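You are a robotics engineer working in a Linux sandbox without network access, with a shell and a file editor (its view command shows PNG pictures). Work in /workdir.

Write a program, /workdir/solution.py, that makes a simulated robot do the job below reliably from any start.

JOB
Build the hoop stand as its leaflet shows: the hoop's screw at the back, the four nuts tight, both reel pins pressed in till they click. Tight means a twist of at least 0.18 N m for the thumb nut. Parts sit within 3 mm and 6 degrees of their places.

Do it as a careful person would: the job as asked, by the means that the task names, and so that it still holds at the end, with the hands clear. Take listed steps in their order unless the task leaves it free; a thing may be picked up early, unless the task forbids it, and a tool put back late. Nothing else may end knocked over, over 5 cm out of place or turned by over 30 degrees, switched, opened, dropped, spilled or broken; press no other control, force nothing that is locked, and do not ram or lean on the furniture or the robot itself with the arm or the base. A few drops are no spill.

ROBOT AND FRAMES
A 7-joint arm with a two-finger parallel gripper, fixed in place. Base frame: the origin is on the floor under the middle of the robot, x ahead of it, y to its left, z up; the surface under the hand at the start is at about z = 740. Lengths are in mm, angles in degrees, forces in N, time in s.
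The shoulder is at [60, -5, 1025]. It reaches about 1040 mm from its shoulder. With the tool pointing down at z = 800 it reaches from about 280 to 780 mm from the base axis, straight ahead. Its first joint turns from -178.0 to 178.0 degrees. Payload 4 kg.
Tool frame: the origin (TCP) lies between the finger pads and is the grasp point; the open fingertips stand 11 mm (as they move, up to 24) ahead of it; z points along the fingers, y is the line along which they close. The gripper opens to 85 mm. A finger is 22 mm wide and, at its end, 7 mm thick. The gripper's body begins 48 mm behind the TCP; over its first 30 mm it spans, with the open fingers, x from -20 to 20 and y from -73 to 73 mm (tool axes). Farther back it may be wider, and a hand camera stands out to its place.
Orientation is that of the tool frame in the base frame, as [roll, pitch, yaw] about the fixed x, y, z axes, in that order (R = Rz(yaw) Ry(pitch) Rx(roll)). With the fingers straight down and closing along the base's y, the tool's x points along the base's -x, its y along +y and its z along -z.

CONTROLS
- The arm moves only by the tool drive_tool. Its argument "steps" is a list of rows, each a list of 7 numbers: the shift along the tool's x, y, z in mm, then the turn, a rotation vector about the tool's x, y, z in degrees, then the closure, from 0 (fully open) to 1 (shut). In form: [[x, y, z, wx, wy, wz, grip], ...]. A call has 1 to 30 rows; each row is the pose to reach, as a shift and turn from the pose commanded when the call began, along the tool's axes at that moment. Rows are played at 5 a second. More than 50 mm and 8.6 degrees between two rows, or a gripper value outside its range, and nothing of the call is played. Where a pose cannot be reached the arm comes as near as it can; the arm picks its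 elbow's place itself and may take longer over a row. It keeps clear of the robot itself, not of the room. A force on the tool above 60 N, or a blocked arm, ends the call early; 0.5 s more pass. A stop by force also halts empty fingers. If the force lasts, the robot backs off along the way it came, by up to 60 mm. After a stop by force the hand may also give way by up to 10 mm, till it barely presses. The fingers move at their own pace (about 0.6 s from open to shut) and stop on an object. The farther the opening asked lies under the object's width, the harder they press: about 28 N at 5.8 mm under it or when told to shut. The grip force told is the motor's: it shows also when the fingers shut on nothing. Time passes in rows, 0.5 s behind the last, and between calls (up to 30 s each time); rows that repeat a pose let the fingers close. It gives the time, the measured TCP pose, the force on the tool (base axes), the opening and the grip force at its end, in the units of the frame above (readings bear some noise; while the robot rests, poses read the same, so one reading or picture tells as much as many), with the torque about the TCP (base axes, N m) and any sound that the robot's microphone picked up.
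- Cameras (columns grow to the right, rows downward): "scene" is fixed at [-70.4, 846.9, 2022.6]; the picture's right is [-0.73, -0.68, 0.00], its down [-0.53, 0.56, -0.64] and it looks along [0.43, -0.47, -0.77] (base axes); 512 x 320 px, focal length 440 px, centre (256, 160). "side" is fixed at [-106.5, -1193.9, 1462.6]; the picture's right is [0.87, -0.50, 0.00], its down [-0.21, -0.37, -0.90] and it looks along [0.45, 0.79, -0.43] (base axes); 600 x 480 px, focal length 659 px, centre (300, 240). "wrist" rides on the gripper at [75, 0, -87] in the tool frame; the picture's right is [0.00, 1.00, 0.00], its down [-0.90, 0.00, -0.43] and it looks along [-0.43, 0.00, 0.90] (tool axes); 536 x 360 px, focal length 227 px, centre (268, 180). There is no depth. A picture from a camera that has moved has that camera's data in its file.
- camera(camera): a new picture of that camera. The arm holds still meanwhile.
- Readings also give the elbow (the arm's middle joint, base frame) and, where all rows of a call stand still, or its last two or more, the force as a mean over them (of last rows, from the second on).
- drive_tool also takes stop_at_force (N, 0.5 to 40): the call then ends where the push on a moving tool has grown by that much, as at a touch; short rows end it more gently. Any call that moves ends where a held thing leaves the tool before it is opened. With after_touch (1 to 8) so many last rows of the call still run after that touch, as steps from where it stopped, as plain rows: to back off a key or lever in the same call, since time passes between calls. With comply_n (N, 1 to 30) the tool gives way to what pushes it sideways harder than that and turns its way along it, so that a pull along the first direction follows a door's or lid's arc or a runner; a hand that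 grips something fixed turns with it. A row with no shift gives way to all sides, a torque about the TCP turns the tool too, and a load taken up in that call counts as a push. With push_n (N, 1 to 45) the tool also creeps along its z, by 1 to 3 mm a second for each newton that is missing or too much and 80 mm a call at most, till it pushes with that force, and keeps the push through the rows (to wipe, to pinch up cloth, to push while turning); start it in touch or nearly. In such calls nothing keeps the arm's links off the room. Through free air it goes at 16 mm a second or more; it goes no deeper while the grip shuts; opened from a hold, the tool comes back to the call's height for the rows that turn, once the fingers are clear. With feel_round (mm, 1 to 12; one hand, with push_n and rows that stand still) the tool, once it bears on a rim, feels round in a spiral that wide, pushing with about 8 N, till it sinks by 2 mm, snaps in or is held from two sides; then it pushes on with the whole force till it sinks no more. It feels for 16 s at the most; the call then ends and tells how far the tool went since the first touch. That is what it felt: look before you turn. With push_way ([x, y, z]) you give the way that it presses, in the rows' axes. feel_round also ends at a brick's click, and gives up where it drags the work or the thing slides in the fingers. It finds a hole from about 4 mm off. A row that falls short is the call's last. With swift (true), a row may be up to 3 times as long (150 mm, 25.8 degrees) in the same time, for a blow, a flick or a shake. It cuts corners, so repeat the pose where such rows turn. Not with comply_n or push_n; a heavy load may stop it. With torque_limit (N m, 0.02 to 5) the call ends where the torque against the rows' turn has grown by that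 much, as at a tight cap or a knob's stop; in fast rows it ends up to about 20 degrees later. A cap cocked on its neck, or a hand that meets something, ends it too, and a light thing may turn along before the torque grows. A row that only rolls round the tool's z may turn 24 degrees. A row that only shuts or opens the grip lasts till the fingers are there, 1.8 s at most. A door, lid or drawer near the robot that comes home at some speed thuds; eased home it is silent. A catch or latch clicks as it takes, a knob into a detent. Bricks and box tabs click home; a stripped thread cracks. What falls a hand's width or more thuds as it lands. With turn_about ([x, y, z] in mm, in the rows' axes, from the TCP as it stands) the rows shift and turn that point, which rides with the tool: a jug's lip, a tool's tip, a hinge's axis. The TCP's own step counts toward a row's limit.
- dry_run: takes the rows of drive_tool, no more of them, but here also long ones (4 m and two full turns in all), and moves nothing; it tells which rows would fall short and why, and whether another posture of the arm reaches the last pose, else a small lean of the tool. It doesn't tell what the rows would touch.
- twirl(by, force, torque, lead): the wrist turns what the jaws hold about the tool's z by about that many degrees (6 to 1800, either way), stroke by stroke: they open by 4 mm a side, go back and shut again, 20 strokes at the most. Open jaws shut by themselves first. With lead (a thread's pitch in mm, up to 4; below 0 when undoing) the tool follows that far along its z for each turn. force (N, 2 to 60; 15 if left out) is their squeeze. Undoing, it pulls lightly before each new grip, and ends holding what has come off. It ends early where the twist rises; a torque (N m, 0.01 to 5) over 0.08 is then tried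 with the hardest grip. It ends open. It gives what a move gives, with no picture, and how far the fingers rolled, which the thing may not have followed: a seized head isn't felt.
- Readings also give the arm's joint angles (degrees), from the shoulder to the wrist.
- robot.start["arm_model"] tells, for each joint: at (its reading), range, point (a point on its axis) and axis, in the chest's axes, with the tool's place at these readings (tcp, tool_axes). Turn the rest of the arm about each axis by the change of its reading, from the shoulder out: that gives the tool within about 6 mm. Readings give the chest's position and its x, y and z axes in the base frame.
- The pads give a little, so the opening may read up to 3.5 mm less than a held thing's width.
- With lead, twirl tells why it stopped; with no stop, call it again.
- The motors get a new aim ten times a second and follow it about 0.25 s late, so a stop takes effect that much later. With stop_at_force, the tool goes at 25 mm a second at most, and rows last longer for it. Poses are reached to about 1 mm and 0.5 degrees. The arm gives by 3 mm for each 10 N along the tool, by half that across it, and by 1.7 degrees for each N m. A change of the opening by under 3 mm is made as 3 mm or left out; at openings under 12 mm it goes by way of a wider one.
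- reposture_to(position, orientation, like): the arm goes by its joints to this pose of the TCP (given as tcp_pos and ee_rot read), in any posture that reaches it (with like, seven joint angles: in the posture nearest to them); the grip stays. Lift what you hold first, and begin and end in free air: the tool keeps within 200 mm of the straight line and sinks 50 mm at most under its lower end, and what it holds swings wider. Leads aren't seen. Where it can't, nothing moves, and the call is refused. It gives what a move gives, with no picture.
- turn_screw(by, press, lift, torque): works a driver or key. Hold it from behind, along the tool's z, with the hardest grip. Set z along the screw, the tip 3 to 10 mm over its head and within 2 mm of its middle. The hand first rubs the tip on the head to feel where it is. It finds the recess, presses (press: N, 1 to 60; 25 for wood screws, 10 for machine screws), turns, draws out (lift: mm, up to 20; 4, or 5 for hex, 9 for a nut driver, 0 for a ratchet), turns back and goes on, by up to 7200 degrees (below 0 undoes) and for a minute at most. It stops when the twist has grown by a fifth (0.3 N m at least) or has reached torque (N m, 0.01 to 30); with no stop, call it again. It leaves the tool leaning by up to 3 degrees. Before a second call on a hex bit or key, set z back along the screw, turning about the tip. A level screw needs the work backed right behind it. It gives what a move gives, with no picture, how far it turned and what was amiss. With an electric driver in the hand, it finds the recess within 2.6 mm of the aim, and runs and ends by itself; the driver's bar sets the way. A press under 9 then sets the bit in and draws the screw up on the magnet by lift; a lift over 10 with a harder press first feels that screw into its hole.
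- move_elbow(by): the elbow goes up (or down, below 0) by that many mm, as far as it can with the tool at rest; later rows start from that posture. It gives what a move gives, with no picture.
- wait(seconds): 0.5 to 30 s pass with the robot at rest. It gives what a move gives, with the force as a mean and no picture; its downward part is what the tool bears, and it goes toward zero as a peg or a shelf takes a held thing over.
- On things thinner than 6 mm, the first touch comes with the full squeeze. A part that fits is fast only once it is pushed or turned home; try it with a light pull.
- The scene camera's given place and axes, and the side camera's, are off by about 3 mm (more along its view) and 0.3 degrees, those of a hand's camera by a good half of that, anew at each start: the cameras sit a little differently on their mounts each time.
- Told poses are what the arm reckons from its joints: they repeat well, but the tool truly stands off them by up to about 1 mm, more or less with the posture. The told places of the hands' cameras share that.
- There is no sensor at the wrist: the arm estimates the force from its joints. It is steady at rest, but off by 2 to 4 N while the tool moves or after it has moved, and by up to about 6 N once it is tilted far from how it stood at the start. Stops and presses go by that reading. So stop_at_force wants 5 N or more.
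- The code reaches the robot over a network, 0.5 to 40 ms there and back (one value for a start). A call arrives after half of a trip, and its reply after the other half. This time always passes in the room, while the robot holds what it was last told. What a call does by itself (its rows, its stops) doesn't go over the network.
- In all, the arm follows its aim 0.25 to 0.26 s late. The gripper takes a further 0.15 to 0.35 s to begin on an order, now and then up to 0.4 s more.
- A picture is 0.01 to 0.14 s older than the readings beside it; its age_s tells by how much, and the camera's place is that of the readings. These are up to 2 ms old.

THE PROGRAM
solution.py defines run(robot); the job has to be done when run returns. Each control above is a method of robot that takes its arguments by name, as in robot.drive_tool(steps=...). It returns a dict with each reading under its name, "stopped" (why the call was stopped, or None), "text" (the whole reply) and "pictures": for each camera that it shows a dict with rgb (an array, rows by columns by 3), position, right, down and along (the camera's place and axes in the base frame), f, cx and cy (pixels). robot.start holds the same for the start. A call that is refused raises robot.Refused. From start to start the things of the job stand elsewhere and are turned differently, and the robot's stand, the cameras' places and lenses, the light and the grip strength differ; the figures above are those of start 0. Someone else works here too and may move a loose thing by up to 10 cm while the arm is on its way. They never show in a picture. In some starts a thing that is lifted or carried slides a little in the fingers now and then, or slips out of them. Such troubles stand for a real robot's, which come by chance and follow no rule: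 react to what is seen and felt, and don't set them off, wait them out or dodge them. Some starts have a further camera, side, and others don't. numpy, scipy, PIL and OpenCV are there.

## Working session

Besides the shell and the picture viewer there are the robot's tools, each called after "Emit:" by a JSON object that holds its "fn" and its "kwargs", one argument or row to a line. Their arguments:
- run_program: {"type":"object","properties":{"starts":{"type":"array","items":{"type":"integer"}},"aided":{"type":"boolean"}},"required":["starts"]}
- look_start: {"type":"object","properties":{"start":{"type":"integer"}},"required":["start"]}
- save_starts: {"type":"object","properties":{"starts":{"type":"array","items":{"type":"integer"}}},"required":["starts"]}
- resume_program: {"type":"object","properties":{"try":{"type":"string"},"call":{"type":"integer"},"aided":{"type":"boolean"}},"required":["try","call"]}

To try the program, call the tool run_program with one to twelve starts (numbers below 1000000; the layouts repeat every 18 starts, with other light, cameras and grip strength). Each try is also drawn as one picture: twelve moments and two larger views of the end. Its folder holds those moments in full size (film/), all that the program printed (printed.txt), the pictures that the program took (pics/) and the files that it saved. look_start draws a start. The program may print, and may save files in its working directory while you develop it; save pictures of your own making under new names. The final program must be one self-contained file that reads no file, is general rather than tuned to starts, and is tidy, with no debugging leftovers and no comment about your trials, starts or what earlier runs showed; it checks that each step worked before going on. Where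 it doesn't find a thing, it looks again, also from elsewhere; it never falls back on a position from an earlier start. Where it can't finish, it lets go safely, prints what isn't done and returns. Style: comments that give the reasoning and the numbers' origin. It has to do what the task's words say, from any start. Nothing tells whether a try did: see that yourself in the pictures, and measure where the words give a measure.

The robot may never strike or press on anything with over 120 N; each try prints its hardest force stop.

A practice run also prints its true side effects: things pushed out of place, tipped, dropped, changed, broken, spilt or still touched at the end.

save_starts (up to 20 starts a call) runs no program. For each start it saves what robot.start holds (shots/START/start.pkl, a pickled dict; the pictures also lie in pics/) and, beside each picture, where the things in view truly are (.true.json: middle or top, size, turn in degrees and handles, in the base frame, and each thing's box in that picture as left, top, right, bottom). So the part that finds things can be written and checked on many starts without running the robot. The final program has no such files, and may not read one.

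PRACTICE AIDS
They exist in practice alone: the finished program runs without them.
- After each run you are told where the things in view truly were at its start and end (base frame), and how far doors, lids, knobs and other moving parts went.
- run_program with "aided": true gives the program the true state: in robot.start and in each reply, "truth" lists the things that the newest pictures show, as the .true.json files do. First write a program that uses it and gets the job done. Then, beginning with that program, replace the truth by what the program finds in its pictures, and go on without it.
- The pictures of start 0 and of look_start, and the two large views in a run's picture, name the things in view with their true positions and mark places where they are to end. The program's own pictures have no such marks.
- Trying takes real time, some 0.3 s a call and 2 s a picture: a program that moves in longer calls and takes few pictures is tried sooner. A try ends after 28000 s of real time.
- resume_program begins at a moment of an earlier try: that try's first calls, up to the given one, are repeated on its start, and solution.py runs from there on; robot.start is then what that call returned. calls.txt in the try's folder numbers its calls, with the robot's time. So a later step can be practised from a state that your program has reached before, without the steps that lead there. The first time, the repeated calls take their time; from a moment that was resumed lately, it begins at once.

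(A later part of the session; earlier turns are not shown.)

```bash
cd /workdir; cat src/e_arm.py src/f_plan.py
```

```text
# ---------------------------------------------------------------- the arm

CAMERA = np.array([75.0, 0.0, -87.0])  # the hand camera's place in the tool frame
WRIST = 310.0                          # from the TCP back to the wrist's pitch joint


def tool(place, yaw, tilt=0.0):
    """The tool pointing down with its camera side toward yaw, the fingers leaning that way by tilt."""
    side = heading(yaw)
    return Pose(place, np.column_stack([side, np.cross(-UP, side), -UP]) @ rot([0, tilt, 0]))


def viewpoint(eye, yaw, tilt):
    """The tool's pose that brings the hand camera to `eye`."""
    return tool(eye, yaw, tilt) @ Pose(-CAMERA)


class Chain:
    """The arm's joints, for telling what it can reach with its elbow straight up."""

    def __init__(self, start):
        model, chest = start["arm_model"], np.array(start["chest position"])
        self.at, self.range = np.array(model["at"]), np.array(model["range"])
        self.points = np.array(model["point"]) + chest
        self.axes = np.array([axis / np.linalg.norm(axis) for axis in model["axis"]])
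        self.tool = Pose(model["tcp"] + chest, Rotation.from_matrix(np.array(model["tool_axes"]).T).as_matrix())
        self.foot = self.points[0] * [1, 1, 0]

    def polar(self, pose, near=0.0):
        """Azimuth, radius, height, lean (two numbers) and roll; the roll is about the last joint's angle."""
        azimuth = bearing(pose.p - self.foot)
        R = rot(-azimuth * UP) @ pose.R
        axis = np.cross(-UP, R[:, 2])
        lean = axis / (np.linalg.norm(axis) + 1e-9) * (180 - pose.lean)
        roll = near + wrap(bearing((rot(-lean) @ R)[:, 0]) - near)
        return np.array([azimuth, apart(pose.p, self.foot), pose.p[2], lean[0], lean[1], roll])

    def pose(self, polar):
        azimuth, radius, height, lean_x, lean_y, roll = polar
        return (Pose(self.foot + heading(azimuth) * radius + height * UP, rot(azimuth * UP) @ rot([lean_x, lean_y, 0]))
                @ tool(np.zeros(3), roll))

    def between(self, corners):
        """Poses along a line through polar corners, at most 20 mm and 4 degrees apart."""
        poses = [self.pose(corners[0])]
        for start, end in zip(corners, corners[1:]):
            turn, out, up, lean_x, lean_y, roll = np.abs(end - start)
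            length = np.linalg.norm([np.radians(turn) * max(start[1], end[1]), out, up])
            count = int(np.ceil(max(length / 20, (turn + roll + np.hypot(lean_x, lean_y)) / 4)))
            poses += [self.pose(start + (end - start) * k / count) for k in range(1, count + 1)]
        return poses

    def forward(self, angles):
        link, points, axes = Pose(np.zeros(3)), [], []
        for point, axis, turn in zip(self.points, self.axes, angles - self.at):
            points.append(link(point))
            axes.append(link.R @ axis)
            R = rot(axis * turn)
            link = link @ Pose(point - R @ point, R)
        return link @ self.tool, np.array(points), np.array(axes)

    def solve(self, pose):
        """Joint angles for this pose with the third joint near 0 and the elbow not quite straight, or None."""
        wrist = pose([0, 0, -WRIST])
        if not 215 < apart(wrist, self.foot) < 735:
            return None
        azimuth = bearing(wrist - self.foot)
        angles = np.array([azimuth, 40, 0, 80, 0, 60, wrap(bearing(pose.R[:, 1]) + 90 - azimuth)])
        low, high = self.range[:, 0] + 3, self.range[:, 1] - 3
        low[3] = 14
        for _ in range(40):
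            now, points, axes = self.forward(angles)
            error = np.r_[(pose.p - now.p) / 300, np.radians(rotvec(pose.R @ now.R.T))]
            slopes = np.vstack([np.cross(axes, now.p - points).T / 300, axes.T, 0.03 * np.eye(7)[2]])
            wanted = np.r_[error, -0.03 * np.radians(angles[2])]
            step = np.degrees(np.linalg.solve(slopes.T @ slopes + 1e-4 * np.eye(7), slopes.T @ wanted))
            moved = np.clip(angles + step * min(1, 20 / (np.abs(step).max() + 1e-9)), low, high) - angles
            angles += moved
            if np.abs(moved).max() < 0.05:
                break
        return angles if np.linalg.norm(error) < 0.004 else None

    def reaches(self, pose, rise=0.0):
        """Whether the arm reaches this pose and those up to `rise` above it, with room to spare in the last joint."""
        solutions = (self.solve(pose.shifted(z * UP)) for z in sorted({0.0, rise / 2, rise}))
        return all(angles is not None and abs(angles[6]) < 160 for angles in solutions)


class Arm:
    """The robot's controls in terms of base-frame poses. `span` is the width of what the jaws hold."""

    def __init__(self, robot):
        self.robot, self.chain = robot, Chain(robot.start)
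        self.closure, self.span, self.sounds = 0.0, None, ""
        self.read(robot.start)

    def read(self, reply):
        self.pose = Pose(reply["tcp_pos"], Rotation.from_euler("xyz", reply["ee_rot"], degrees=True).as_matrix())
        self.joints, self.width = np.array(reply["joint angles"]), reply["grip_width"]
        self.stopped = reply.get("stopped") or ""
        self.twist = -reply["moment"][2]  #DEV
        self.sounds += str(reply.get("heard") or "")

    def call(self, control, **arguments):
        try:
            reply = getattr(self.robot, control)(**arguments)
        except self.robot.Refused as refusal:
            raise Trouble(f"{control} was refused: {refusal}")
        self.read(reply)
        trace(control, arguments, reply)  #DEV
        if self.span and self.width < self.span - 3:
            self.span = None
            raise Trouble("the part slipped out of the fingers")
        return reply

    def view(self):
        """A picture of the hand camera; the pause is longer than a picture's age."""
        self.call("wait", seconds=0.5)
        picture = self.robot.camera(camera="wrist")["pictures"]["wrist"]
        PICTURES[0] += 1; CALLS[0] += 1  #DEV
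        return View(picture, self.width, holding=bool(self.span))

    def drive(self, poses, **options):
        """Plays these poses as rows, 20 to a call so that no call turns by half a turn. False if stopped."""
        for first in range(0, len(poses), 20):
            rows = [[*self.pose.step_to(pose).tolist(), self.closure] for pose in poses[first:first + 20]]
            self.call("drive_tool", steps=rows, **options)
            if self.stopped:
                return False
        return True

    def line(self, goal, stride=40.0, **options):
        whole = self.pose.step_to(goal)
        count = int(np.ceil(max(np.linalg.norm(whole[:3]) / stride, np.linalg.norm(whole[3:]) / 7.5, 1)))
        return self.drive([self.pose.stepped(whole * k / count) for k in range(1, count + 1)], **options)

    def reposture(self, goal):
        """Goes to the goal by the joints, so that the elbow ends straight up."""
        self.call("reposture_to", position=goal.p.tolist(), like=self.chain.solve(goal).tolist(),
                  orientation=Rotation.from_matrix(goal.R).as_euler("xyz", degrees=True).tolist())

    def roll(self, by, stride=16.0, lead=0.0):
        """Turns the tool about its z, clockwise as seen along it, and ahead by `lead` for each turn."""
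        turns = np.linspace(0, by, int(abs(by) / stride + 0.99) + 1)[1:].tolist()
        if turns:
            self.call("drive_tool", steps=[[0, 0, lead * turn / 360, 0, 0, turn, self.closure] for turn in turns])

    def roll_to(self, angle):
        """Rolls until the last joint stands at about this angle."""
        self.roll(self.chain.polar(self.pose, self.joints[6])[5] - angle)

    def lift(self, by):
        return self.line(self.pose.shifted(by * UP))

    def settle(self, goal, tolerance=0.3):
        """Nudges the tool to the goal. The joints stick and then overshoot, so small errors are taken by 0.6."""
        for _ in range(8):
            distance, angle = self.pose.gap(goal)
            if apart(self.pose.p, goal.p) < tolerance and distance < tolerance + 0.7 and angle < 0.7:
                break
            self.line(self.pose.stepped(self.pose.step_to(goal) * (0.6 if distance < 1.5 and angle < 1.5 else 1.0)))

    def sink(self, goal, force, stride=4.0):
        """Goes down to the goal until the push has grown by `force`. Returns how far above the goal it ended."""
        self.line(goal, stride, stop_at_force=force)
        return self.pose.p[2] - goal.p[2]

    def press(self, goal, force, stride=4.0):
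        """Like sink, but aims deeper by what the arm gives (0.3 mm a newton), so that the force is reached."""
        depth = 2 + 0.35 * force
        return self.sink(goal.shifted(-depth * UP), force, stride) - depth

    def jaws(self, opening):
        if opening:
            self.span = None
        self.closure = float(np.clip(1 - opening / 85, 0, 1))
        self.call("drive_tool", steps=[[0.0] * 6 + [self.closure]])


# ---------------------------------------------------------------- planning

TIGHT_SPOT = 1.5  # the crowding of a hand that has 2.5 mm to spare


def tip_ahead(opening):
    """How far the fingertips stand ahead of the TCP: they swing on 57 mm links, 11 when open, 25 when shut."""
    return np.sqrt(57.15 ** 2 - (opening / 2 - 5) ** 2) - 32.1


def box_points(spacing, *sides):
    axes = [np.linspace(low, high, int(np.ceil((high - low) / spacing)) + 1) for low, high in sides]
    grid = np.stack(np.meshgrid(*axes), -1).reshape(-1, 3)
    return grid[((grid == grid.min(0)) | (grid == grid.max(0))).any(1)]


@functools.lru_cache(None)
def hand_points(opening):
    """Points on the hand in the tool frame: fingertip, finger, knuckle; palm, body and camera (6 mm oversize)."""
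    tip, pad = tip_ahead(opening), opening / 2
    finger = np.vstack([box_points(5.5, (-11, 11), (pad, pad + 7), (tip - 8, tip)),
                        box_points(7, (-11, 11), (pad, pad + 14), (tip - 45, tip - 8)),
                        box_points(10, (-20, 20), (max(pad, 10), pad + 32), (-48, tip - 45))])
    return np.vstack([finger, finger * [1, -1, 1],
                      box_points(10, (-20, 20), (-55, 55), (-78, -48)),
                      box_points(16, (-61, 51), (-51, 51), (-300, -72)),
                      box_points(14, (39, 106), (-51, 51), (-126, -74))])


def crowding(world, pose, opening, skip=None):
    """The cost of bringing the hand straight down to this pose: 0 in free air, infinite if it would touch.

    Heights are known better than places, so what lies just under the fingertips costs little.
    """
    points = pose(hand_points(round(opening)))
    if points[:, 2].min() < TABLE + 1:
        return np.inf
    cost = 0.0
    for distance in world.distances(np.vstack([points + z * UP for z in (0, 5, 35)]), skip):
        if distance.min() < 1.2:
            return np.inf
        cost += 4 * np.exp(-distance[len(points):].min() / 2.5)
    return cost


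def cheapest(options, price):
    """The (cost, result) of the best option. Options are (least cost, item); price(item) gives (more cost, result)."""
    best = (np.inf, None)
    for least, item in sorted(options, key=lambda option: option[0]):
        if least > best[0] - 0.3:
            break
        more, result = price(item)
        if least + more < best[0]:
            best = (least + more, result)
    return best


class Seat:
    """A part's place in the base's frame, `depth` under the height at which it may first touch.

    Within `slack` of its place the part is past every edge on which it could catch.
    """

    def __init__(self, kind, at, z, depth, slack, force=6.0):
        self.kind, self.pose, self.depth, self.slack, self.force = kind, Pose([*at, z]), depth, slack, force
        self.part, self.done, self.turned = None, False, 0.0


class Grip:
    """The pads' middles (10 behind the tips) `aside` of a part's `spot`, with no finger corner under `floor`."""

    def __init__(self, part, spot, yaw, tilt, width, floor, aside):
        point, lean = part(spot) + aside * heading(yaw), np.radians(abs(tilt))
        rise = max(floor - (point[2] - 10 * np.cos(lean) - 11 * np.sin(lean)), 0)
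        self.pose = tool(point + rise * UP, yaw, tilt) @ Pose([0, 0, 10 - tip_ahead(width)])
        self.part, self.width, self.tilt, self.opening, self.crowding = part, width, tilt, None, None
        self.hold = self.pose.inverse() @ part
        self.slant = 180 - self.hold.lean  # the tool's lean when the part stands upright
        self.skew = abs(wrap(np.degrees(np.arcsin(self.hold.R[1, 2] * 0.999)), 90))  # between the pads and the part's faces
        # Over the table the hand can lean by 55, or by 42 with its camera underneath. That decides
        # whether it can set the part on its foot (0), only on its side (1), or only on its head (2).
        self.stage = int(self.slant > (55 if self.hold.R[0, 2] > 0 else 42)) + int(self.slant > 132)


# Grips on a lying pin as (place along it, width, turn from its foot, tilt). With the fingers leaning
# toward the foot it can go straight into its hole; the others serve to lay it down elsewhere.
PIN_GRIPS = ([(place, 6, 0, tilt) for place in (38, 45) for tilt in (55, 50, 62)]
             + [(place, width, turn, 0) for place, width in ((36, 6), (48, 6), (60, 6), (15, 18), (8, 18))
                for turn in (0, 180)]
             + [(35, 70, turn, 0) for turn in (90, -90)] + [(15, 18, turn, 25) for turn in (0, 180)])
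TILTS = (0, 10, -10, 20, -20, 25, 32, 40, 50, 60)


def grips(kind, pose, fine=False):
    """The ways to grip a part that stands or lies like this; if fine, many more, also off the pads' middles."""
    width, height, floor = kind.grip
    asides = (0, 6, -6) if fine and not kind.wall else (0,)
    if kind.wall or not pose.lying:
        spots = [(0 * UP, yaw) for yaw in range(0, 360, 5 if fine else 15)]
        if kind.wall:
            spots = [(kind.wall[0] * way, bearing(pose.R @ way) + side) for way in heading(kind.wall[1]) for side in (90, -90)]
        if kind is BLOCK:
            spots = [(x * heading(0), pose.yaw + side) for x in (0, 18, -18, 34, -34) for side in (0, 180)]
        return [Grip(pose, spot + height * UP, yaw, tilt, width, pose([spot, spot + kind.height * UP])[:, 2].min() + floor, aside)
                for spot, yaw in spots for tilt in TILTS for aside in asides]
    ways = [pose] + [pose @ kind.inverted] * kind.reversible
    choices = PIN_GRIPS if kind is PIN else (
        [(max(height, 15), width, 0, tilt) for tilt in (50, 60)]
        + [(share * kind.height, width, turn, tilt) for share in (0.5, 0.2, 0.8) for turn in (0, 180) for tilt in (0, 20, 35)]
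        + [(kind.height / 2, kind.height, turn, tilt) for turn in (90, -90) for tilt in (0, 20, 35)])
    if fine:
        choices = [(*spot, tilt) for spot in sorted({choice[:3] for choice in choices}) for tilt in TILTS + (-32,)]
    return [Grip(way, place * UP, bearing(-way.R[:, 2]) + turn, tilt, span, kind.ground(pose) + 1.5, aside)
            for way in ways for place, span, turn, tilt in choices for aside in asides]


class Planner:
    """Chooses grips, turns, resting places and routes that the arm reaches and that leave room round the hand."""

    def __init__(self, arm, world):
        self.arm, self.chain, self.world = arm, arm.chain, world

    def strain(self, pose):
        """A small cost that keeps the last joint near its middle."""
        return 0.003 * abs(self.chain.polar(pose)[5])

    def price(self, pose, opening, rise, skip=None):
        return crowding(self.world, pose, opening, skip) if self.chain.reaches(pose, rise) else np.inf

    def seating(self, thing, grip, seat):
        """Cost and pose, in the base's frame, of the best turn in which to bring the part to its seat."""
        def price(place):
            pose = self.world.base.pose @ place @ grip.hold.inverse()
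            return self.price(pose, grip.width + 10, seat.depth + 75, thing), place

        places = [seat.pose @ Pose.flat(0, 0, 0, turn) for turn in range(0, 360, thing.kind.period or 15)]
        return cheapest([(self.strain(self.world.base.pose @ place @ grip.hold.inverse()), place) for place in places], price)

    def grip(self, thing, seat=None, steady=False):
        """The best grip for bringing a thing to its seat, or without a seat the best upright one; None if there is none.

        A grip costs 2.5 for each further grip that it calls for. With steady, the hand would rather not turn.
        """
        def detour(grip):
            if seat is None or grip.slant <= thing.kind.tilt:
                return 0.0
            return 2.5 if thing.kind is PIN else 2.5 * (1 + grip.stage)

        def least_cost(grip):
            cost = 0.012 * abs(grip.tilt) + 0.15 * max(grip.skew - 8, 0) + self.strain(grip.pose) + detour(grip)
            cost += 1.5 * sum(np.less(grip.pose.gap(failure), (6, 20)).all() for failure in thing.failures)
            return cost + (0.7 if steady and self.arm.pose.gap(grip.pose)[1] > 7 else 0.0)

        def price(grip):
            if crowding(self.world, grip.pose, grip.width + 8) == np.inf or not self.chain.reaches(grip.pose, 120):
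                return np.inf, None
            grip.crowding, grip.opening = min((crowding(self.world, grip.pose, opening), opening)
                                              for opening in (min(grip.width + 20, 85), grip.width + 13, grip.width + 8))
            if grip.crowding < np.inf:  # nor may the jaws catch anything else as they shut
                grip.crowding = max(grip.crowding, crowding(self.world, grip.pose, grip.width, thing))
            if seat and grip.crowding < np.inf and not detour(grip):
                return grip.crowding + min(self.seating(thing, grip, seat)[0], 2.5), grip
            return grip.crowding, grip

        def best(fine):
            choices = [grip for grip in grips(thing.kind, thing.pose, fine) if seat or grip.tilt == 0]
            return cheapest([(least_cost(grip), grip) for grip in choices], price)[1]

        return best(False) or best(True)

    def hindrance(self, thing, seat):
        """A loose neighbour without which the thing could be gripped with ease, and a grip on that neighbour."""
        world = self.world
        loose = [other for other in world.things if other.kind.grip and other is not thing and other.place is None and not other.lost]
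        for other in sorted(loose, key=lambda other: other.kind.distance(other.pose.inverse()(thing.middle)))[:3]:
            world.things.remove(other)
            grip = self.grip(thing, seat)
            world.things.append(other)
            if grip and grip.crowding < TIGHT_SPOT and self.grip(other):
                return other, self.grip(other)
        return None, None

    def lookout(self, grip):
        """The grip's pose drawn back along the fingers, which brings the part to the picture's middle."""
        poses = [grip.pose @ Pose([0, 0, -back]) for back in (65, 90, 120, 160)]
        return next((pose for pose in poses if self.price(pose, grip.opening, 60) < 0.5), grip.pose.shifted(80 * UP))

    def resting_place(self, thing, grip):
        """A pose on free table for the held part, from which it can be gripped better."""
        world, kind = self.world, thing.kind
        if kind is BLOCK:  # it is no part of the stand, and has to stay within 50 of its place
            poses = [grip.part.shifted(30 * heading(way)) for way in range(0, 360, 20)]
            return max((pose for pose in poses if self.price(pose @ grip.hold.inverse(), grip.width + 12, 60, thing) < 1), default=None,
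                       key=lambda pose: min((near.min() for near in world.distances(pose(kind.solids[0].rim + 5 * UP), thing)), default=99))
        stage = 1 if kind is PIN else grip.stage
        if stage == 1:  # the side on which the hand is comes uppermost
            rest = kind.lying @ Pose.flat(0, 0, 0, -bearing(-grip.hold.R[2]))
        else:
            rest = kind.inverted if stage else Pose(0 * UP)
        inland = cv2.distanceTransform(world.table, cv2.DIST_L2, 3)[::8, ::8] * STEP
        rows, columns = np.nonzero(inland > min(kind.size, 60) + 40)
        spots = np.c_[world.corner + 8 * STEP * np.c_[columns, rows], 0 * rows]
        room = np.min(list(world.distances(spots + (TABLE + 5) * UP, thing)), 0) - kind.size
        options = []
        for spot, free in zip(spots, room):
            azimuth, radius = bearing(spot - self.chain.foot), apart(spot, self.chain.foot)
            if free > 12 and 330 < radius < 680:
                cost = 2 * np.exp(-free / 20) + apart(spot, thing.pose.p) / 150 + abs(radius - 550) / 200
                options.append((cost, (spot, azimuth)))

        def price(option):
            spot, azimuth = option
            turns = range(-90, 91, 30) if stage == 1 else range(0, 360, 30)
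            poses = [Pose.flat(*spot[:2], TABLE, azimuth + turn) @ rest for turn in turns]
            return cheapest([(self.strain(pose @ grip.hold.inverse()), pose) for pose in poses], price_turn)

        def price_turn(pose):
            # A leaning hand's fingertips may meet the table a few mm before the part does.
            cost = self.price((pose @ grip.hold.inverse()).shifted(5 * UP), grip.width + 12, 120, thing)
            if stage and cost < np.inf:
                follow = next(way for way in grips(kind, pose) if way.tilt == 50)
                cost += self.price(follow.pose, follow.width + 13, 120, thing)
            return cost, pose

        return cheapest(sorted(options, key=lambda option: option[0])[:150], price)[1]

    def route(self, goal, held=None, hold=None):
        """The middle part of the way to the goal: round the arm's foot, as low as leaves 18 mm over everything.

        Where the leaflet is in the way, or the arm can't lift so far out, the hand is drawn in toward the robot.
        """
        def corners_over(polar, level, limit):
            z = max(polar[2], level)
            return [np.r_[polar[:2], z if polar[1] <= limit else min(z, polar[2] + 60), polar[3:]],
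                    np.r_[polar[0], min(polar[1], limit), z, polar[3:]]]

        chain, angles = self.chain, self.chain.solve(goal)
        if angles is None:
            raise Trouble("a pose is out of reach")
        start, end = chain.polar(self.arm.pose, self.arm.joints[6]), chain.polar(goal, angles[6])
        points = hand_points(round(self.arm.width))[::2]
        if held:
            points = np.vstack([points, hold(held.kind.points)])
        ways = sorted(itertools.product(np.arange(min(start[2], end[2]), 1150, 20), (1000, 660, 580, 480, 380)),
                      key=lambda way: way[0] - way[1] / 4)
        for margin, way in itertools.product((18, 6), ways):
            corners = corners_over(start, *way) + corners_over(end, *way)[::-1]
            poses = chain.between(corners)
            swept = np.vstack([pose(points) for pose in poses])
            if (swept[:, 2].min() > TABLE + margin
                    and all(distance.min() > margin for distance in self.world.distances(swept, held))
                    and all(chain.solve(chain.pose(np.r_[corner[:5], 0])) is not None
                            for corner in corners if not np.array_equal(corner, start))):
                return poses
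        raise Trouble("there is no free way to a pose")
```

```bash
cd /workdir; sed -n 1,270p src/g_job.py
```

```text
# ---------------------------------------------------------------- the job

# A nut (pitch 1) meets the clamp ring after some 2050 to 2160 degrees. Up to RUN_DOWN it turns freely and
# may be spun fast; on a tight nut a fast stroke would fling the stand about.
RUN_DOWN, HOME = 1920, 2160
STROKE = 240  # what the last joint has to spare to both sides of its middle, with the elbow still well up


def seats():
    """The leaflet's steps. Heights over the table: base 22, pillars 77, seat ring 86, hoop 102, rods 123.

    A nut sinks 6 onto its stud before the thread takes it; a pin's stub is 10 long and tight in its hole.
    """
    return ([Seat(PILLAR, rod, 22, 101, 15) for rod in RODS]
            + [Seat(SEAT, MIDDLE, 77, 46, 15), Seat(HOOP, MIDDLE, 86, 6, 2.2), Seat(CLAMP, MIDDLE, 102, 21, 6)]
            + [Seat(NUT, rod, 117, 6, 2.2) for rod in RODS]
            + [Seat(PIN, hole, 12, 10, 7, force=12) for hole in (BACK_HOLE, MIDDLE_HOLE)]
            + [Seat(GREEN, MIDDLE_HOLE, 32, 50, 12), Seat(PURPLE, BACK_HOLE, 32, 50, 12), Seat(CUSHION, RECESS, 12, 10, 5)])


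class Job:
    """The steps of the work. While a part is `held`, `hold` is its latest measured pose in the tool frame."""

    def __init__(self, robot):
        self.arm, self.seats, self.scene = Arm(robot), seats(), View(robot.start["pictures"]["scene"])
        self.world = self.planner = self.front = self.held = self.grip = self.hold = None
        self.moved_aside = []

    # -------- moving and looking

    def travel(self, goal):
        """Straight up, over, and straight down to the goal."""
        arm = self.arm
        poses = self.planner.route(goal, self.held, self.hold)
        note('travel', goal.p, 'top', max(pose.p[2] for pose in poses))  #DEV
        free = arm.pose.gap(poses[0])[0] < 1 or arm.line(poses[0])
        if abs(arm.joints[2]) > 30:  # the elbow has sagged to one side
            arm.call("move_elbow", by=200)
        free = free and arm.drive(poses[:0:-2][::-1])
        if free and arm.pose.gap(poses[-1])[0] > 8:
            arm.call("move_elbow", by=200)
            free = arm.line(poses[-1])
        if not free or arm.pose.gap(poses[-1])[0] > 8 or (poses[-1].gap(goal)[0] > 1 and not arm.line(goal)):
            raise Trouble("the arm did not get to its pose")

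    def look(self, target=None):
        view = self.world.adopt(self.arm.view())
        note('look', PICTURES[0], self.arm.pose.p)  #DEV
        if self.held:
            self.held.pose = self.arm.pose @ self.hold
        snapshot(self)  #DEV
        self.world.review(view, target, self.held)
        return view

    def views_from(self, poses):
        views = []
        for pose in poses:
            if self.planner.price(pose, 85, 0) < 0.1:
                self.travel(pose)
                views.append(self.arm.view())
                if self.world: snapshot(self)  #DEV
        return views

    def sweep(self):
        """Pictures of the whole table, from two arcs that pass over the leaflet."""
        arcs = ((440, 1180, 10, (55, 20, -20, -55)), (700, 1200, 20, (-50, -17, 17, 50)))
        return self.views_from(
            viewpoint(self.arm.chain.foot + radius * heading(self.front + turn) + height * UP, self.front + turn, tilt)
            for radius, height, tilt, turns in arcs for turn in turns)

    def circle(self, place):
        """Closer pictures of one place, with the hand turned four ways."""
        foot = self.arm.chain.foot
        azimuth = bearing(place - foot)
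        eye = foot + np.clip(apart(place, foot), 380, 680) * heading(azimuth)
        return self.views_from(viewpoint(eye + height * UP, azimuth + turn, tilt)
                               for turn, height, tilt in ((0, 1080, 20), (120, 1030, 0), (40, 1000, -10), (-120, 1030, 0)))

    def outlook(self):
        """A pose high over the table's near side, clear of everything on it."""
        return viewpoint(self.arm.chain.foot + 440 * heading(self.front) + 1180 * UP, self.front, 10)

    def straighten(self):
        """Brings the elbow straight up, whatever the arm's posture. If that is refused, the posture has to do."""
        self.arm.lift(max(1090 - self.arm.pose.p[2], 0))
        with contextlib.suppress(Trouble):
            self.arm.reposture(self.outlook())

    def survey(self):
        """Finds the table in the scene camera's picture and all else with the hand camera."""
        self.planner = Planner(self.arm, World([self.scene]))
        self.front = bearing(self.planner.world.centre - self.arm.chain.foot[:2])
        self.arm.jaws(85)
        self.straighten()
        views = self.sweep()
        self.world = self.planner.world = world = World(views)
        world.search(views, [BASE, LEAFLET])
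        if not world.all(BASE):
            raise Trouble("the stand's base is not in sight")
        close = [world.adopt(view) for view in self.circle(world.base.pose.p)]
        if not world.calibrate(close):
            raise Trouble("the stand's base could not be measured")
        world.search([world.adopt(view) for view in views + close])

    def find(self, kind):
        """The loose things of a kind: any that fell onto the stand, then the nearest.

        If one is missing, it looks where that was, then at the whole table, then closely at each part of it.
        """
        world, foot = self.world, self.arm.chain.foot
        places = [thing.pose.p for thing in world.all(kind) if thing.lost][:1]
        corners = [foot + radius * heading(self.front + turn) for turn in (45, 0, -45) for radius in (380, 680)]
        for place in places + [None] + corners:
            if kind not in world.missing():
                break
            self.arm.jaws(85)
            views = [world.adopt(view) for view in (self.sweep() if place is None else self.circle(place))]
            note('find', kind.name, place, PICTURES[0], len(views))  #DEV
            for view in views:
                world.notice_losses(view)
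            world.search(views, fallen=kind)
        loose = [thing for thing in world.all(kind) if not thing.lost and thing.place is None]
        if not loose:
            raise Impasse(f"a {kind.name} is not to be found")
        return sorted(loose, key=lambda thing: (not kind.raised(thing.pose), apart(thing.pose.p, foot)))

    # -------- taking and putting down

    def approach(self, thing, grip, seat=None):
        """Brings the open jaws round a thing after a close look at it; returns the grip as it is then."""
        arm = self.arm
        for _ in range(4):
            arm.jaws(grip.opening)
            self.travel(self.planner.lookout(grip))
            self.look(thing)
            if thing.lost:
                raise Trouble(f"the {thing.kind.name} is not where it was")
            planned, grip = grip, self.planner.grip(thing, seat, steady=True)
            if grip is None:
                raise Trouble(f"there is no room to grip the {thing.kind.name}")
            note('grip', thing.kind.name, thing.pose, grip.pose.p, 'yaw', bearing(grip.pose.R[:, 1]) + 90, 'tilt', grip.tilt, 'w', grip.width, grip.opening, 'slant', grip.slant)  #DEV
            if np.less(planned.pose.gap(grip.pose), (15, 25)).all():
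                break
        if grip.opening != planned.opening:
            arm.jaws(grip.opening)
        hover = grip.pose.shifted(45 * UP)
        if not np.less(arm.pose.gap(hover), (25, 8)).all():
            self.travel(hover)
        arm.settle(hover, 1.0)
        # The force estimate drifts in motion, so only a second stop is taken as a touch.
        if arm.sink(grip.pose, 7) > 2 and arm.sink(grip.pose, 7) > 2:
            thing.failures.append(grip.pose)
            arm.lift(45)
            raise Trouble(f"the fingers met something beside the {thing.kind.name}")
        arm.settle(grip.pose, 0.4 if thing.place else 0.8)
        return grip

    def take(self, thing, grip, seat=None):
        arm = self.arm
        grip = self.approach(thing, grip, seat)
        arm.jaws(0)
        if not -4.5 < arm.width - grip.width < 4:
            thing.failures.append(grip.pose)
            if arm.width < 1.5:
                thing.lost = True
                self.world.mirages.append(thing.middle)
            self.let_go(grip.opening)
            raise Trouble(f"the jaws did not shut on the {thing.kind.name}")
        # The jaws centre the part between them; the tool's other errors stay.
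        grip.hold = grip.hold.shifted(-grip.pose.inverse()(arm.pose.p) * [1, 0, 1])
        self.held, self.grip, self.hold, arm.span = thing, grip, grip.hold, arm.width
        thing.place = None

    def let_go(self, opening):
        self.arm.jaws(min(opening, 85))
        self.held = None
        self.arm.lift(75)

    def gauge(self, view):
        """Measures the held part: as it was gripped, unless only a slide between the pads fits. False if neither does."""
        tcp, kind = self.arm.pose, self.held.kind
        # Flat pads let a part slide along them and swing about the tool's y. A ring's curved wall may also twist.
        roll, twist, twists = (1.0, 1.5, (0, 10, -10)) if kind.wall else (0.2, 0.2, (0,))
        pads = tcp @ Pose([0, 0, tip_ahead(self.arm.width) - 10])

        def fit(pose, leeway, windows):
            return fit_edges([view], kind, pose, leeway, windows, pads, lenient=True)

        firm = fit(tcp @ self.grip.hold, [1.0, 0.7, 0.3, 0.2, 0.7, twist], (4, 2.5, 1.5, 1.5))
        note('  gauge', kind.name, 'firm', firm.share, firm.count, (tcp @ self.grip.hold).step_to(firm.pose))  #DEV
        if firm.share < 0.5:
            poses = [pads.stepped([0, 0, down, 0, swing, turn]) @ pads.inverse() @ firm.pose
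                     for down in (0, 5) for swing in (0, 10, -10, 20, -20) for turn in twists]
            for _ in range(3 if kind.wall else 1):  # a fit from far off gets only part of the way
                fits = sorted((fit(pose, [4, 0.7, 6, roll, 8, 3 * twist], (10, 6, 3, 1.5, 1.5)) for pose in poses),
                              key=lambda way: -way.count)
                slid, poses = fits[0], [way.pose for way in fits[:3]]
            note('  slid', slid.share, slid.count, pads.step_to(slid.pose @ (tcp @ self.grip.hold).inverse() @ pads))  #DEV
            if slid.share > 0.45 and slid.count > 1.5 * firm.count + 3:
                self.grip.hold = self.hold = tcp.inverse() @ slid.pose
                return True
        if firm.share > 0.3:
            self.hold = tcp.inverse() @ firm.pose
        return firm.share > 0.3

    def aim(self, place, height, strict=False):
        """Brings the held part `height` over place(), by pictures. Returns the tool's pose with the part there.

        If strict, it does not go on with a part that it could not measure.
        """
        goal = place() @ self.hold.inverse()
        for _ in range(4):
            high = goal.shifted((height + 14) * UP)
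            if not np.less(self.arm.pose.gap(high), (20, 12)).all():
                self.travel(high)
            else:
                self.arm.settle(high, 1.0)
            if not self.gauge(self.look()) and strict:
                raise Trouble(f"the {self.held.kind.name} hangs askew in the fingers")
            before, goal = goal, place() @ self.hold.inverse()
            if np.less(before.gap(goal), (2.5, 2.5)).all():
                break
        self.arm.settle(goal.shifted(height * UP))
        return goal

    def put_down(self):
        """Sets the held part on free table, or failing that back where it was taken."""
        thing, grip = self.held, self.grip
        pose = self.planner.resting_place(thing, grip)
        if pose is None:
            pose = grip.part
            thing.failures.append(grip.pose)
        note('put down', thing.kind.name, pose)  #DEV
        self.arm.press(self.aim(lambda: pose, 10), 5, stride=3)
        thing.pose = pose
        self.let_go(grip.width + 12)

    # -------- building in

    def feel_in(self, seat, goal, pitch, probes):
        """Lowers the part. Where it catches at the mouth, it tries the points of a sunflower spiral in turn.

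        Once threaded it can only catch on a shoulder, as under a rod's stud. Rubbing to and fro both
        ways then takes its bore over the middle, where it drops in.
        """
        arm, force, highest = self.arm, seat.force, 0.0
        for probe in range(1, probes + 1):
            left = arm.press(Pose([*arm.pose.p[:2], goal.p[2]], goal.R), force)
            note('  probe', left, (arm.pose.p - goal.p)[:2])  #DEV
            if left < seat.slack:
                return True
            highest = max(highest, left)
            if seat.kind is PIN and left < highest - 1.3:  # pushes on the same wood end within 1 mm of each other
                arm.lift(20)
                raise Trouble("the reel pin gives way in the fingers")
            if left < seat.depth - 6:
                force, pressed = 12, Pose(arm.pose.p - 2 * UP, goal.R)
                arm.drive([pressed.shifted(by * heading(40 * probe + way))
                           for way in (0, 90) for by in (0.7, 1.4, 2, 1, 0, -1, -2, -1.3, -0.6, 0)])
            else:
                arm.lift(3)
                aside = goal.p + pitch * np.sqrt(probe) * heading(137.5 * probe)
                arm.settle(Pose([*aside[:2], arm.pose.p[2]], goal.R), 0.35)
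        arm.line(goal.shifted((seat.depth + 12) * UP))
        return False

    def insert(self, seat, place):
        thing, arm = self.held, self.arm
```

```bash
cd /workdir; sed -n 270,520p src/g_job.py
```

```text
        thing, arm = self.held, self.arm
        arm.sounds = ""
        for pitch, probes in ((0.55, 9), (0.75, 16)):
            # A ring that is lowered askew may be knocked out of the fingers and catch on the rods.
            goal = self.aim(lambda: self.world.base.pose @ place, seat.depth + 6, strict=bool(thing.kind.wall))
            if self.world.base.lost:
                raise Trouble("the stand's base is not where it was")
            if self.feel_in(seat, goal, pitch, probes):
                break
        else:
            raise Trouble(f"the {thing.kind.name} would not go in")
        if thing.kind is PIN:  # it clicks at about 15 N
            left = arm.press(Pose([*arm.pose.p[:2], goal.p[2]], goal.R), 24, stride=2)
            note('  pressed', left, arm.sounds)  #DEV
            place = place if "snap" in arm.sounds else place.shifted(max(left, 0) * UP)
        seat.part, seat.done = thing, thing.kind is not NUT and (thing.kind is not PIN or "snap" in arm.sounds)
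        thing.place, thing.pose = place, self.world.base.pose @ place
        self.let_go(self.grip.width + 10)

    def choose(self, seat):
        """A part for this seat and a grip on it. If all lie in tight spots, a neighbour is moved aside first."""
        things = self.find(seat.kind)
        plans = [(thing, self.planner.grip(thing, seat)) for thing in things]
        plans = sorted(((thing, grip) for thing, grip in plans if grip), key=lambda plan: plan[1].crowding > TIGHT_SPOT)
        if not plans or plans[0][1].crowding > TIGHT_SPOT:
            other, grip = self.planner.hindrance(things[0], seat)
            if other and other not in self.moved_aside:
                note('ASIDE', other.kind.name)  #DEV
                self.take(other, grip)
                self.moved_aside.append(other)
                self.put_down()
                return self.choose(seat)
        if not plans:
            things[0].lost = True  # so that it is looked at again from close by
            raise Trouble(f"there is no room to grip a {seat.kind.name}")
        return plans[0]

    def fill(self, seat):
        """Fetches a part and builds it in. One that can't be gripped as its seat needs is first set down elsewhere."""
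        if seat.part:
            return self.confirm(seat)
        self.find(BASE)
        thing, grip = self.choose(seat)
        for _ in range(3):
            self.take(thing, grip, seat)
            place = self.planner.seating(thing, self.grip, seat)[1] if self.grip.slant <= seat.kind.tilt else None
            if place:
                self.insert(seat, place)
                return self.confirm(seat)
            self.put_down()
            grip = self.planner.grip(thing, seat)
            if grip is None:
                break
        raise Trouble(f"no grip on the {seat.kind.name} suits its place")

    def confirm(self, seat):
        """Checks in pictures that the part sits in its place; if not, it counts as loose again.

        Most parts have too little play to sit askew. The hoop may, so it gets pictures from all round.
        """
        thing, kind = seat.part, seat.kind

        def measure(views):
            return fit_edges(views, kind, thing.pose, [1.5, 1.5, 1.5, 1, 1, 1.5], (6, 3, 1.5, 1.5), lenient=True)

        fit = measure([self.look()])
        note('CONFIRM', kind.name, fit.share, fit.count, thing.pose.step_to(fit.pose))  #DEV
        if fit.share < 0.35 or kind is HOOP:
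            fit = measure([self.world.adopt(view) for view in self.circle(thing.pose.p)])
            note('CONFIRM2', kind.name, fit.share, fit.count, thing.pose.step_to(fit.pose))  #DEV
        askew = kind is HOOP and abs(wrap(fit.pose.yaw - self.world.base.pose.yaw)) > 3.5
        if fit.share < 0.25 or askew:
            seat.part, seat.done, thing.place = None, False, None
            thing.pose, thing.lost = Pose.flat(*thing.pose.p, fit.pose.yaw), fit.share < 0.25
            raise Trouble(f"the {kind.name} does not sit in its place")

    def reach_for(self, seat):
        """Brings the open jaws, upright, round a part that is built in."""
        self.find(BASE)
        seat.part.lost = False
        grip = self.planner.grip(seat.part)
        if grip is None:
            raise Trouble(f"there is no room to grip the {seat.kind.name}")
        return self.approach(seat.part, grip)

    def regrip(self):
        """Takes a new grip on a nut, so that a STROKE is left to turn."""
        arm = self.arm
        arm.jaws(33)
        arm.roll_to(STROKE / 2)
        arm.jaws(0)
        if abs(arm.width - NUT.grip[0]) > 3:
            self.let_go(45)
            raise Trouble("the jaws did not shut on the thumb nut")

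    def turn(self, seat, by, stride):
        """Turns the gripped nut and follows it down its thread."""
        down = (min(seat.turned + by, HOME) - min(seat.turned, HOME)) / 360
        seat.turned += by
        seat.part.place = seat.part.place.shifted(-down * UP)
        seat.part.pose = seat.part.pose.shifted(-down * UP)
        self.arm.roll(by, stride, lead=down * 360 / by)

    def leave_nut(self):
        self.arm.jaws(37)
        self.arm.lift(20)
        self.arm.roll_to(0)
        self.arm.lift(55)

    def run_down(self, seat):
        """Spins a nut down to just over the clamp ring. What a stop leaves undone is done slowly later."""
        self.reach_for(seat)
        while seat.turned < RUN_DOWN:
            self.regrip()
            self.turn(seat, STROKE, 16)
            if self.arm.stopped:
                break
        self.leave_nut()

    def turn_till_slip(self, seat):
        """One slow stroke, which ends early when the pads have slipped over two of the nut's twelve knurls.

        At the full squeeze that takes 0.25 N m or more, against the 0.18 asked for. The wrist's own
        torque reading is too noisy to tell, but the opening rises and falls with each knurl that
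        passes, and stays as it is while the nut follows. Returns about how far the nut followed.
        """
        self.regrip()
        widths = [self.arm.width]
        twists = []  #DEV
        while 5 * len(widths) <= STROKE and not seat.done:
            self.turn(seat, 5, 5)
            widths.append(self.arm.width)
            twists.append(round(self.arm.twist, 2))  #DEV
            ways = np.sign(np.diff(widths))
            seat.done = np.count_nonzero(np.diff(ways[ways != 0])) >= 3
        note('RIPPLE', seat.turned, widths, 'twist', twists)  #DEV
        return 5 * max(len(widths) - 1 - 14 * seat.done, 0)  # the two knurls take up to 14 steps

    def make_tight(self, seat):
        """Turns a nut until it is tight. Returns whether it gave by more than a knurl."""
        self.reach_for(seat)
        seat.done, followed = False, 0
        while not seat.done and followed < 1440:
            followed += self.turn_till_slip(seat)
        self.leave_nut()
        note('SCREW', seat.turned, seat.done, followed)  #DEV
        if not seat.done:
            raise Impasse("a thumb nut turns and turns without getting tight")
        return followed > 30

    def tighten(self, nuts):
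        """Goes round the nuts crosswise. One that gives may ease the others, so these are then tried again."""
        settled = 0
        for seat in nuts * 4:
            fresh = not seat.done
            gave = self.persist(self.make_tight, seat)
            settled = 1 if fresh or gave else settled + 1
            if settled == len(nuts):
                return
        raise Impasse("the thumb nuts do not stay tight")

    def click(self, seat):
        """Presses a pin that has not clicked yet again, harder and with the hand upright."""
        grip = self.reach_for(seat)
        self.arm.jaws(0)
        self.arm.sounds = ""
        self.arm.press(grip.pose.shifted(-10 * UP), 34, stride=2)
        seat.done = "snap" in self.arm.sounds
        seat.part.place = seat.pose
        self.let_go(grip.opening)

    # -------- the whole

    def recover(self):
        """Empties the hand after a mishap. A part that slipped out is no longer an obstacle where it hung."""
        if self.held and self.arm.span:
            self.arm.call("wait", seconds=1.0)
            self.put_down()
        elif self.held:
            self.held.pose, self.held.lost, self.held = Pose(self.arm.pose.p * [1, 1, 0]), True, None
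        if self.world and abs(self.arm.joints[2]) > 80:  # from here move_elbow would go the wrong way round
            self.arm.jaws(45)
            self.straighten()

    def persist(self, step, *arguments):
        """Does a step, and after a mishap does it again."""
        for _ in range(8):
            try:
                self.recover()
                return step(*arguments)
            except Trouble as trouble:
                print(f"Trying again: {trouble}.")
                note('TROUBLE', trouble)  #DEV
        raise Impasse("the same step keeps failing")

    def build(self):
        self.persist(self.survey)
        nuts = [seat for seat in self.seats if seat.kind is NUT]
        for index, seat in enumerate(self.seats):
            if index in SKIP: continue  #DEV
            note('STEP', index, seat.kind.name, 'call', CALLS[0])  #DEV
            self.persist(self.fill, seat)
            if seat.kind is NUT:
                if 'twirl' in SKIP: seat.done = True; continue  #DEV
                # A nut tightened alone would tip the clamp ring, so all four are run down first.
                self.persist(self.run_down, seat)
                if seat is nuts[-1]:
                    self.tighten(nuts[::-1])
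            elif not seat.done:
                self.persist(self.click, seat)

    def withdraw(self):
        """Sets down what is held and takes the hand clear."""
        try:
            self.recover()
        except Trouble:
            if self.arm.span:  # lower it straight down until it rests on something
                self.arm.press(self.arm.pose.shifted((TABLE - self.arm.pose.p[2]) * UP), 6)
                self.let_go(self.grip.width + 12)
        if self.world:
            self.travel(self.outlook())


def run(robot):
    LOG[0] = open('log.txt', 'w')  #DEV
    job = Job(robot)
    try:
        job.build()
    except Impasse as impasse:
        print(f"Stopped: {impasse}.")
    try:
        job.withdraw()
    except (Trouble, Impasse) as trouble:
        print(f"The hand could not be taken clear: {trouble}.")
    undone = [seat.kind.name for seat in job.seats if not seat.done]
    print("Not done: " + ", ".join(undone) + "." if undone else "The hoop stand is built.")
    note('END', CALLS[0]); pickle.dump(SNAPS, open('snaps.pkl', 'wb'))  #DEV
```

```bash
cd /workdir; cat fp.py; echo ------; cat t3.py; echo ------; cat mock2.py; echo -----; cat ed.py; echo ----; cat mock.py
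```

```text
from lk import *
def world(run,n):
    S=pickle.load(open(run+'/snaps.pkl','rb')); S=S[max(k for k in S if k<=n)]; K={k.name:k for k in KINDS}
    W=World([wv(run,i,85) for i in range(1,9)]); W.mount=S['mount']; W.mat=S['mat']
    for k,p,R,lost,placed in S['things']:
        t=Thing(K[k],Pose(p,R)); t.lost=lost; t.place=Pose([0,0,0]) if placed else None; W.things.append(t)
    return W
def wv(run,n,w=85):
    f=sorted(glob.glob(run+'/pics/*_wrist.json'),key=lambda x:int(os.path.basename(x).split('_')[0])); f=[x for x in f if not os.path.basename(x).startswith('000')][n-1]
    return View(pic(run,int(os.path.basename(f).split('_')[0])),w,False)
if __name__=='__main__':
    run='runs/030_start254'; W=world(run,25); V=[W.adopt(wv(run,n)) for n in (26,27,28,29)]
    ch=Chart(V,W.corner,W.size)
    for t in W.things:
        if not t.lost: ch.explain(t)
    t0=time.time(); W.search(V,fallen=PILLAR); print(time.time()-t0)
    th=[t for t in W.all(PILLAR) if t.place is None][0]; print(th.middle)
    ims=[]
    for v,u in zip(V,ch.unexplained):
        im=draw(v,[(PILLAR,th.pose)],sc=1.5,lenient=True); m=cv2.resize(u*v.colour('wood'),None,fx=1.5,fy=1.5,interpolation=cv2.INTER_NEAREST)>0; im[m]=im[m]*[.6,.6,1]+[0,0,90]; ims.append(im)
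    tile(ims,2)
    import mock
    r=mock.Mock(2); r.start=pickle.load(open('shots/2/start.pkl','rb')); P=Planner(Arm(r),W); g=P.grip(th,seats()[3]); print(g and (g.pose.p,g.tilt,g.width,g.opening,g.crowding,g.slant))
------
from dev import *
import sys
NAMES={'hoop stand base':BASE,'seat ring':SEAT,'embroidery hoop':HOOP,'clamp ring':CLAMP,'stand pillar':PILLAR,'purple floss reel':PURPLE,'green floss reel':GREEN,'pincushion':CUSHION,'thumb nut':NUT,'reel pin':PIN}
def build(l):
    V=[View(P,85) for P in survey(l)]; W=World(V[:8]); W.search(V[:8],[BASE]); 
    W.calibrate([W.adopt(v) for v in V[8:]]); W.search([W.adopt(v) for v in V]); return W,V
if __name__=='__main__':
  L=[int(a) for a in sys.argv[1:]] or sorted(SURVEYS)
  if len(L)>1: LOG[0]=None
  ims=[]
  for l in L:
    t0=time.time(); W,V=build(l); out=[]
    for t in lp(SURVEYS[l]+'/truth.pkl'):
        k=NAMES[t['name']]; c=[(apart(x.pose(k.middle+[0,6*(k is HOOP),0]),t['centre']),wrap(x.pose.yaw-t['yaw'],360 if k is BASE else k.period or 1e-9),x.pose.lean) for x in W.all(k)]
        e=min(c) if c else (99,0,0)
        if e[0]>2.5 or abs(e[1])>2.5 or abs(e[2]-t['tilt'])>3: out.append((k.name,np.round(e,1).tolist()))
    print(l,'%.0fs'%(time.time()-t0),[k.name for k in W.missing()],out,W.mount,flush=True)
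    ch=Chart(V[:8],W.corner,W.size); im=np.dstack([ch.layer(c,745) for c in('other','mat','cream')]); im=np.uint8(im*[120,90,255])
    for x in W.things:
        for s in x.kind.solids[:3]:
            cv2.polylines(im,[cv2.convexHull(np.int32((x.pose(s.ends(s.corners)).reshape(-1,3)[:,:2]-W.corner)/STEP))],True,(255,255,0),1)
    ims.append(cv2.resize(im,None,fx=.75,fy=.75,interpolation=cv2.INTER_AREA) if len(L)>1 else im)
    pickle.dump([(x.kind.name,x.pose.p,x.pose.R) for x in W.things]+[(W.corner,W.size,W.table)],open(f'v/world{l}.pkl','wb'))
  tile(ims,min(len(L),6))

------
from mock import *
import mock
def go(l,name,how,seed):
    rng=np.random.default_rng(seed)
    r=Mock(l); job=r.job=Job(r); D=pickle.load(open(f'v/world{l}.pkl','rb')); K={k.name:k for k in KINDS}
    W=World.__new__(World); W.corner,W.size,W.table=D[-1]; W.mirages=[]; W.things=[Thing(K[n],Pose(p,R)) for n,p,R in D[:-1]]
    job.world=W; job.planner=Planner(job.arm,W); job.front=bearing(W.centre-job.arm.chain.foot[:2])
    kind=K[name]; t=W.all(kind)[0]; W.things=[x for x in W.things if x.kind is not kind]
    cells=np.argwhere(cv2.erode(W.table,np.ones((15,15),np.uint8)))
    while True:
        c=cells[rng.integers(len(cells))][::-1]*STEP+W.corner
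        P=Pose.flat(*c,TABLE,rng.uniform(0,360))@(kind.lying if how=='l' else kind.inverted)
        near=min((d.min() for d in W.distances(P(kind.points))),default=99)
        if 0<near<40 and 330<apart(c,job.arm.chain.foot)<800: break
    t.pose=P; W.things.append(t)
    job.look=lambda t=None:None; job.gauge=job.confirm=lambda v:None; job.find=lambda k:W.all(k)
    ap=job.approach; out=[]
    def approach(thing,grip,seat=None):
        g=LAST[0]=ap(thing,grip,seat); out.append('%s t%d s%d w%d'%(thing.kind.name[:5],g.tilt,g.slant,g.width)); return g
    job.approach=approach; t0=time.time()
    seat=[s for s in job.seats if s.kind is kind][0]
    import io,contextlib
    with contextlib.redirect_stdout(io.StringIO()) as o:
        try: job.persist(job.fill,seat); res='ok'
        except Impasse as e: res='FAIL'
    print(l,name,how,'r%d near%d'%(apart(c,job.arm.chain.foot),near),res,'%.0fs'%r.t,'%.0fcpu'%(time.time()-t0),'; '.join(out[:7]),set(o.getvalue().replace('Trying again: ','').split('\n'))-{''} or '',flush=True)
LOG[0]=None
for i in range(int(sys.argv[3])): go([0,1,2,3,4,5,6,7,8,9,10,11,12,13,14,17][i%16],sys.argv[1],sys.argv[2],i)
-----
def sub(f,*pairs):
    s=open(f).read()
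    for a,b in zip(pairs[::2],pairs[1::2]):
        assert s.count(a)==1,(f,a,s.count(a)); s=s.replace(a,b)
    open(f,'w').write(s)
def cut(f,a,b,new):
    s=open(f).read(); i=s.index(a); j=s.index(b,i) if b else len(s); open(f,'w').write(s[:i]+new+s[j:])
----
from dev import *
import sys
class Refused(Exception): pass
class Mock:
    Refused=Refused
    def __init__(s,l):
        s.start=pickle.load(open(f'shots/{l}/start.pkl','rb')); s.ch=Chain(s.start)
        s.pose=Pose(s.start['tcp_pos'],Rotation.from_euler('xyz',s.start['ee_rot'],degrees=True).as_matrix()); s.w=85; s.t=0; s.j7=s.start['joint angles'][6]; s.job=None; s.turn={}
    def reply(s,stopped=None,**kw):
        s.j7=s.ch.polar(s.pose,s.j7)[5]
        return dict(time=s.t,tcp_pos=np.round(s.pose.p,1).tolist(),ee_rot=Rotation.from_matrix(s.pose.R).as_euler('xyz',degrees=True).round(1).tolist(),wrist_force=0,moment=[0,0,0],grip_width=s.w,stopped=stopped,**{'joint angles':[0]*6+[round(s.j7)]},**kw)
    def drive_tool(s,steps,stop_at_force=None):
        p0=s.pose; heard=None; assert 1<=len(steps)<=30,len(steps)
        for r in steps:
            P=p0.stepped(np.array(r[:6])); d,a=s.pose.gap(P); assert d<=50 and a<=(24 if r[3]==r[4]==0 else 8.6),(d,a); s.pose=P; s.t+=.2
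            s.j7=s.ch.polar(s.pose,s.j7)[5]
            if abs(s.j7)>176: print('j7!',s.j7,'at',round(s.t),s.pose.p.round(),round(s.pose.lean))
        s.t+=.5
        if stop_at_force and s.job.held: s.pose=s.pose.shifted((2+.35*stop_at_force)*UP); heard='snap'
        g=steps[-1][6]
        if g<1: s.w=85*(1-g)
        elif not s.job.held:
            s.w=LAST[0].width; k=tuple(np.round(s.pose.p[:2]/20)); t=s.turn[k]=s.turn.get(k,0)+steps[-1][5]
            if t>2200: s.w=round(25.2*np.cos(np.radians(wrap(t,30))),1)
        return s.reply(heard=heard)
    def wait(s,seconds): s.t+=seconds; return s.reply()
    def twirl(s,by,lead,torque):
        k=tuple(np.round(s.pose.p[:2]/20)); t=s.turn.get(k,0); d=min(by,2050-t); s.turn[k]=t+d; s.t+=d/13+10
        return s.reply('the torque asked for' if d<by else None,**{'fingers rolled':d})
    def reposture_to(s,**k): return s.reply()
LAST=[None]
def go(l):
    r=Mock(l); job=r.job=Job(r); D=pickle.load(open(f'v/world{l}.pkl','rb')); K={k.name:k for k in KINDS}
    W=World.__new__(World); W.corner,W.size,W.table=D[-1]; W.mirages=[]; W.things=[Thing(K[n],Pose(p,R)) for n,p,R in D[:-1]]
    job.world=W; job.planner=Planner(job.arm,W); job.front=bearing(W.centre-job.arm.chain.foot[:2])
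    job.survey=lambda:None; job.look=lambda t=None:None; job.gauge=job.confirm=lambda v:True
    ap=job.approach; out=[]
    def approach(thing,grip,seat=None):
        g=LAST[0]=ap(thing,grip,seat)
        c=crowding(W,g.pose,g.opening)
        if thing.place is None and (g.tilt>10 or c>.5 or g.slant>12 or not seat): out.append('%s t%d s%d w%d o%d c%.1f'%(thing.kind.name.split()[0 if thing.kind is not PIN else 1],g.tilt,g.slant,g.width,g.opening,c))
        return g
    job.approach=approach; pd=job.put_down
    def put_down(): out.append('PARK'); pd()
    job.put_down=put_down; t0=time.time()
    try: job.build(); job.withdraw()
    except Impasse as e: print('IMPASSE',e)
    print(l,'%.0fs robot, %.0fs cpu'%(r.t,time.time()-t0),'; '.join(out),flush=True)
if __name__=='__main__':
    L=[int(a) for a in sys.argv[1:]]; LOG[0]=open('/tmp/mock%d.log'%L[0],'w')
    for l in L: go(l)
def mk(l):
    r=Mock(l); job=r.job=Job(r); D=pickle.load(open(f'v/world{l}.pkl','rb')); K={k.name:k for k in KINDS}
    W=World.__new__(World); W.corner,W.size,W.table=D[-1]; W.things=[Thing(K[n],Pose(p,R)) for n,p,R in D[:-1]]
    return W,Planner(job.arm,W)
```

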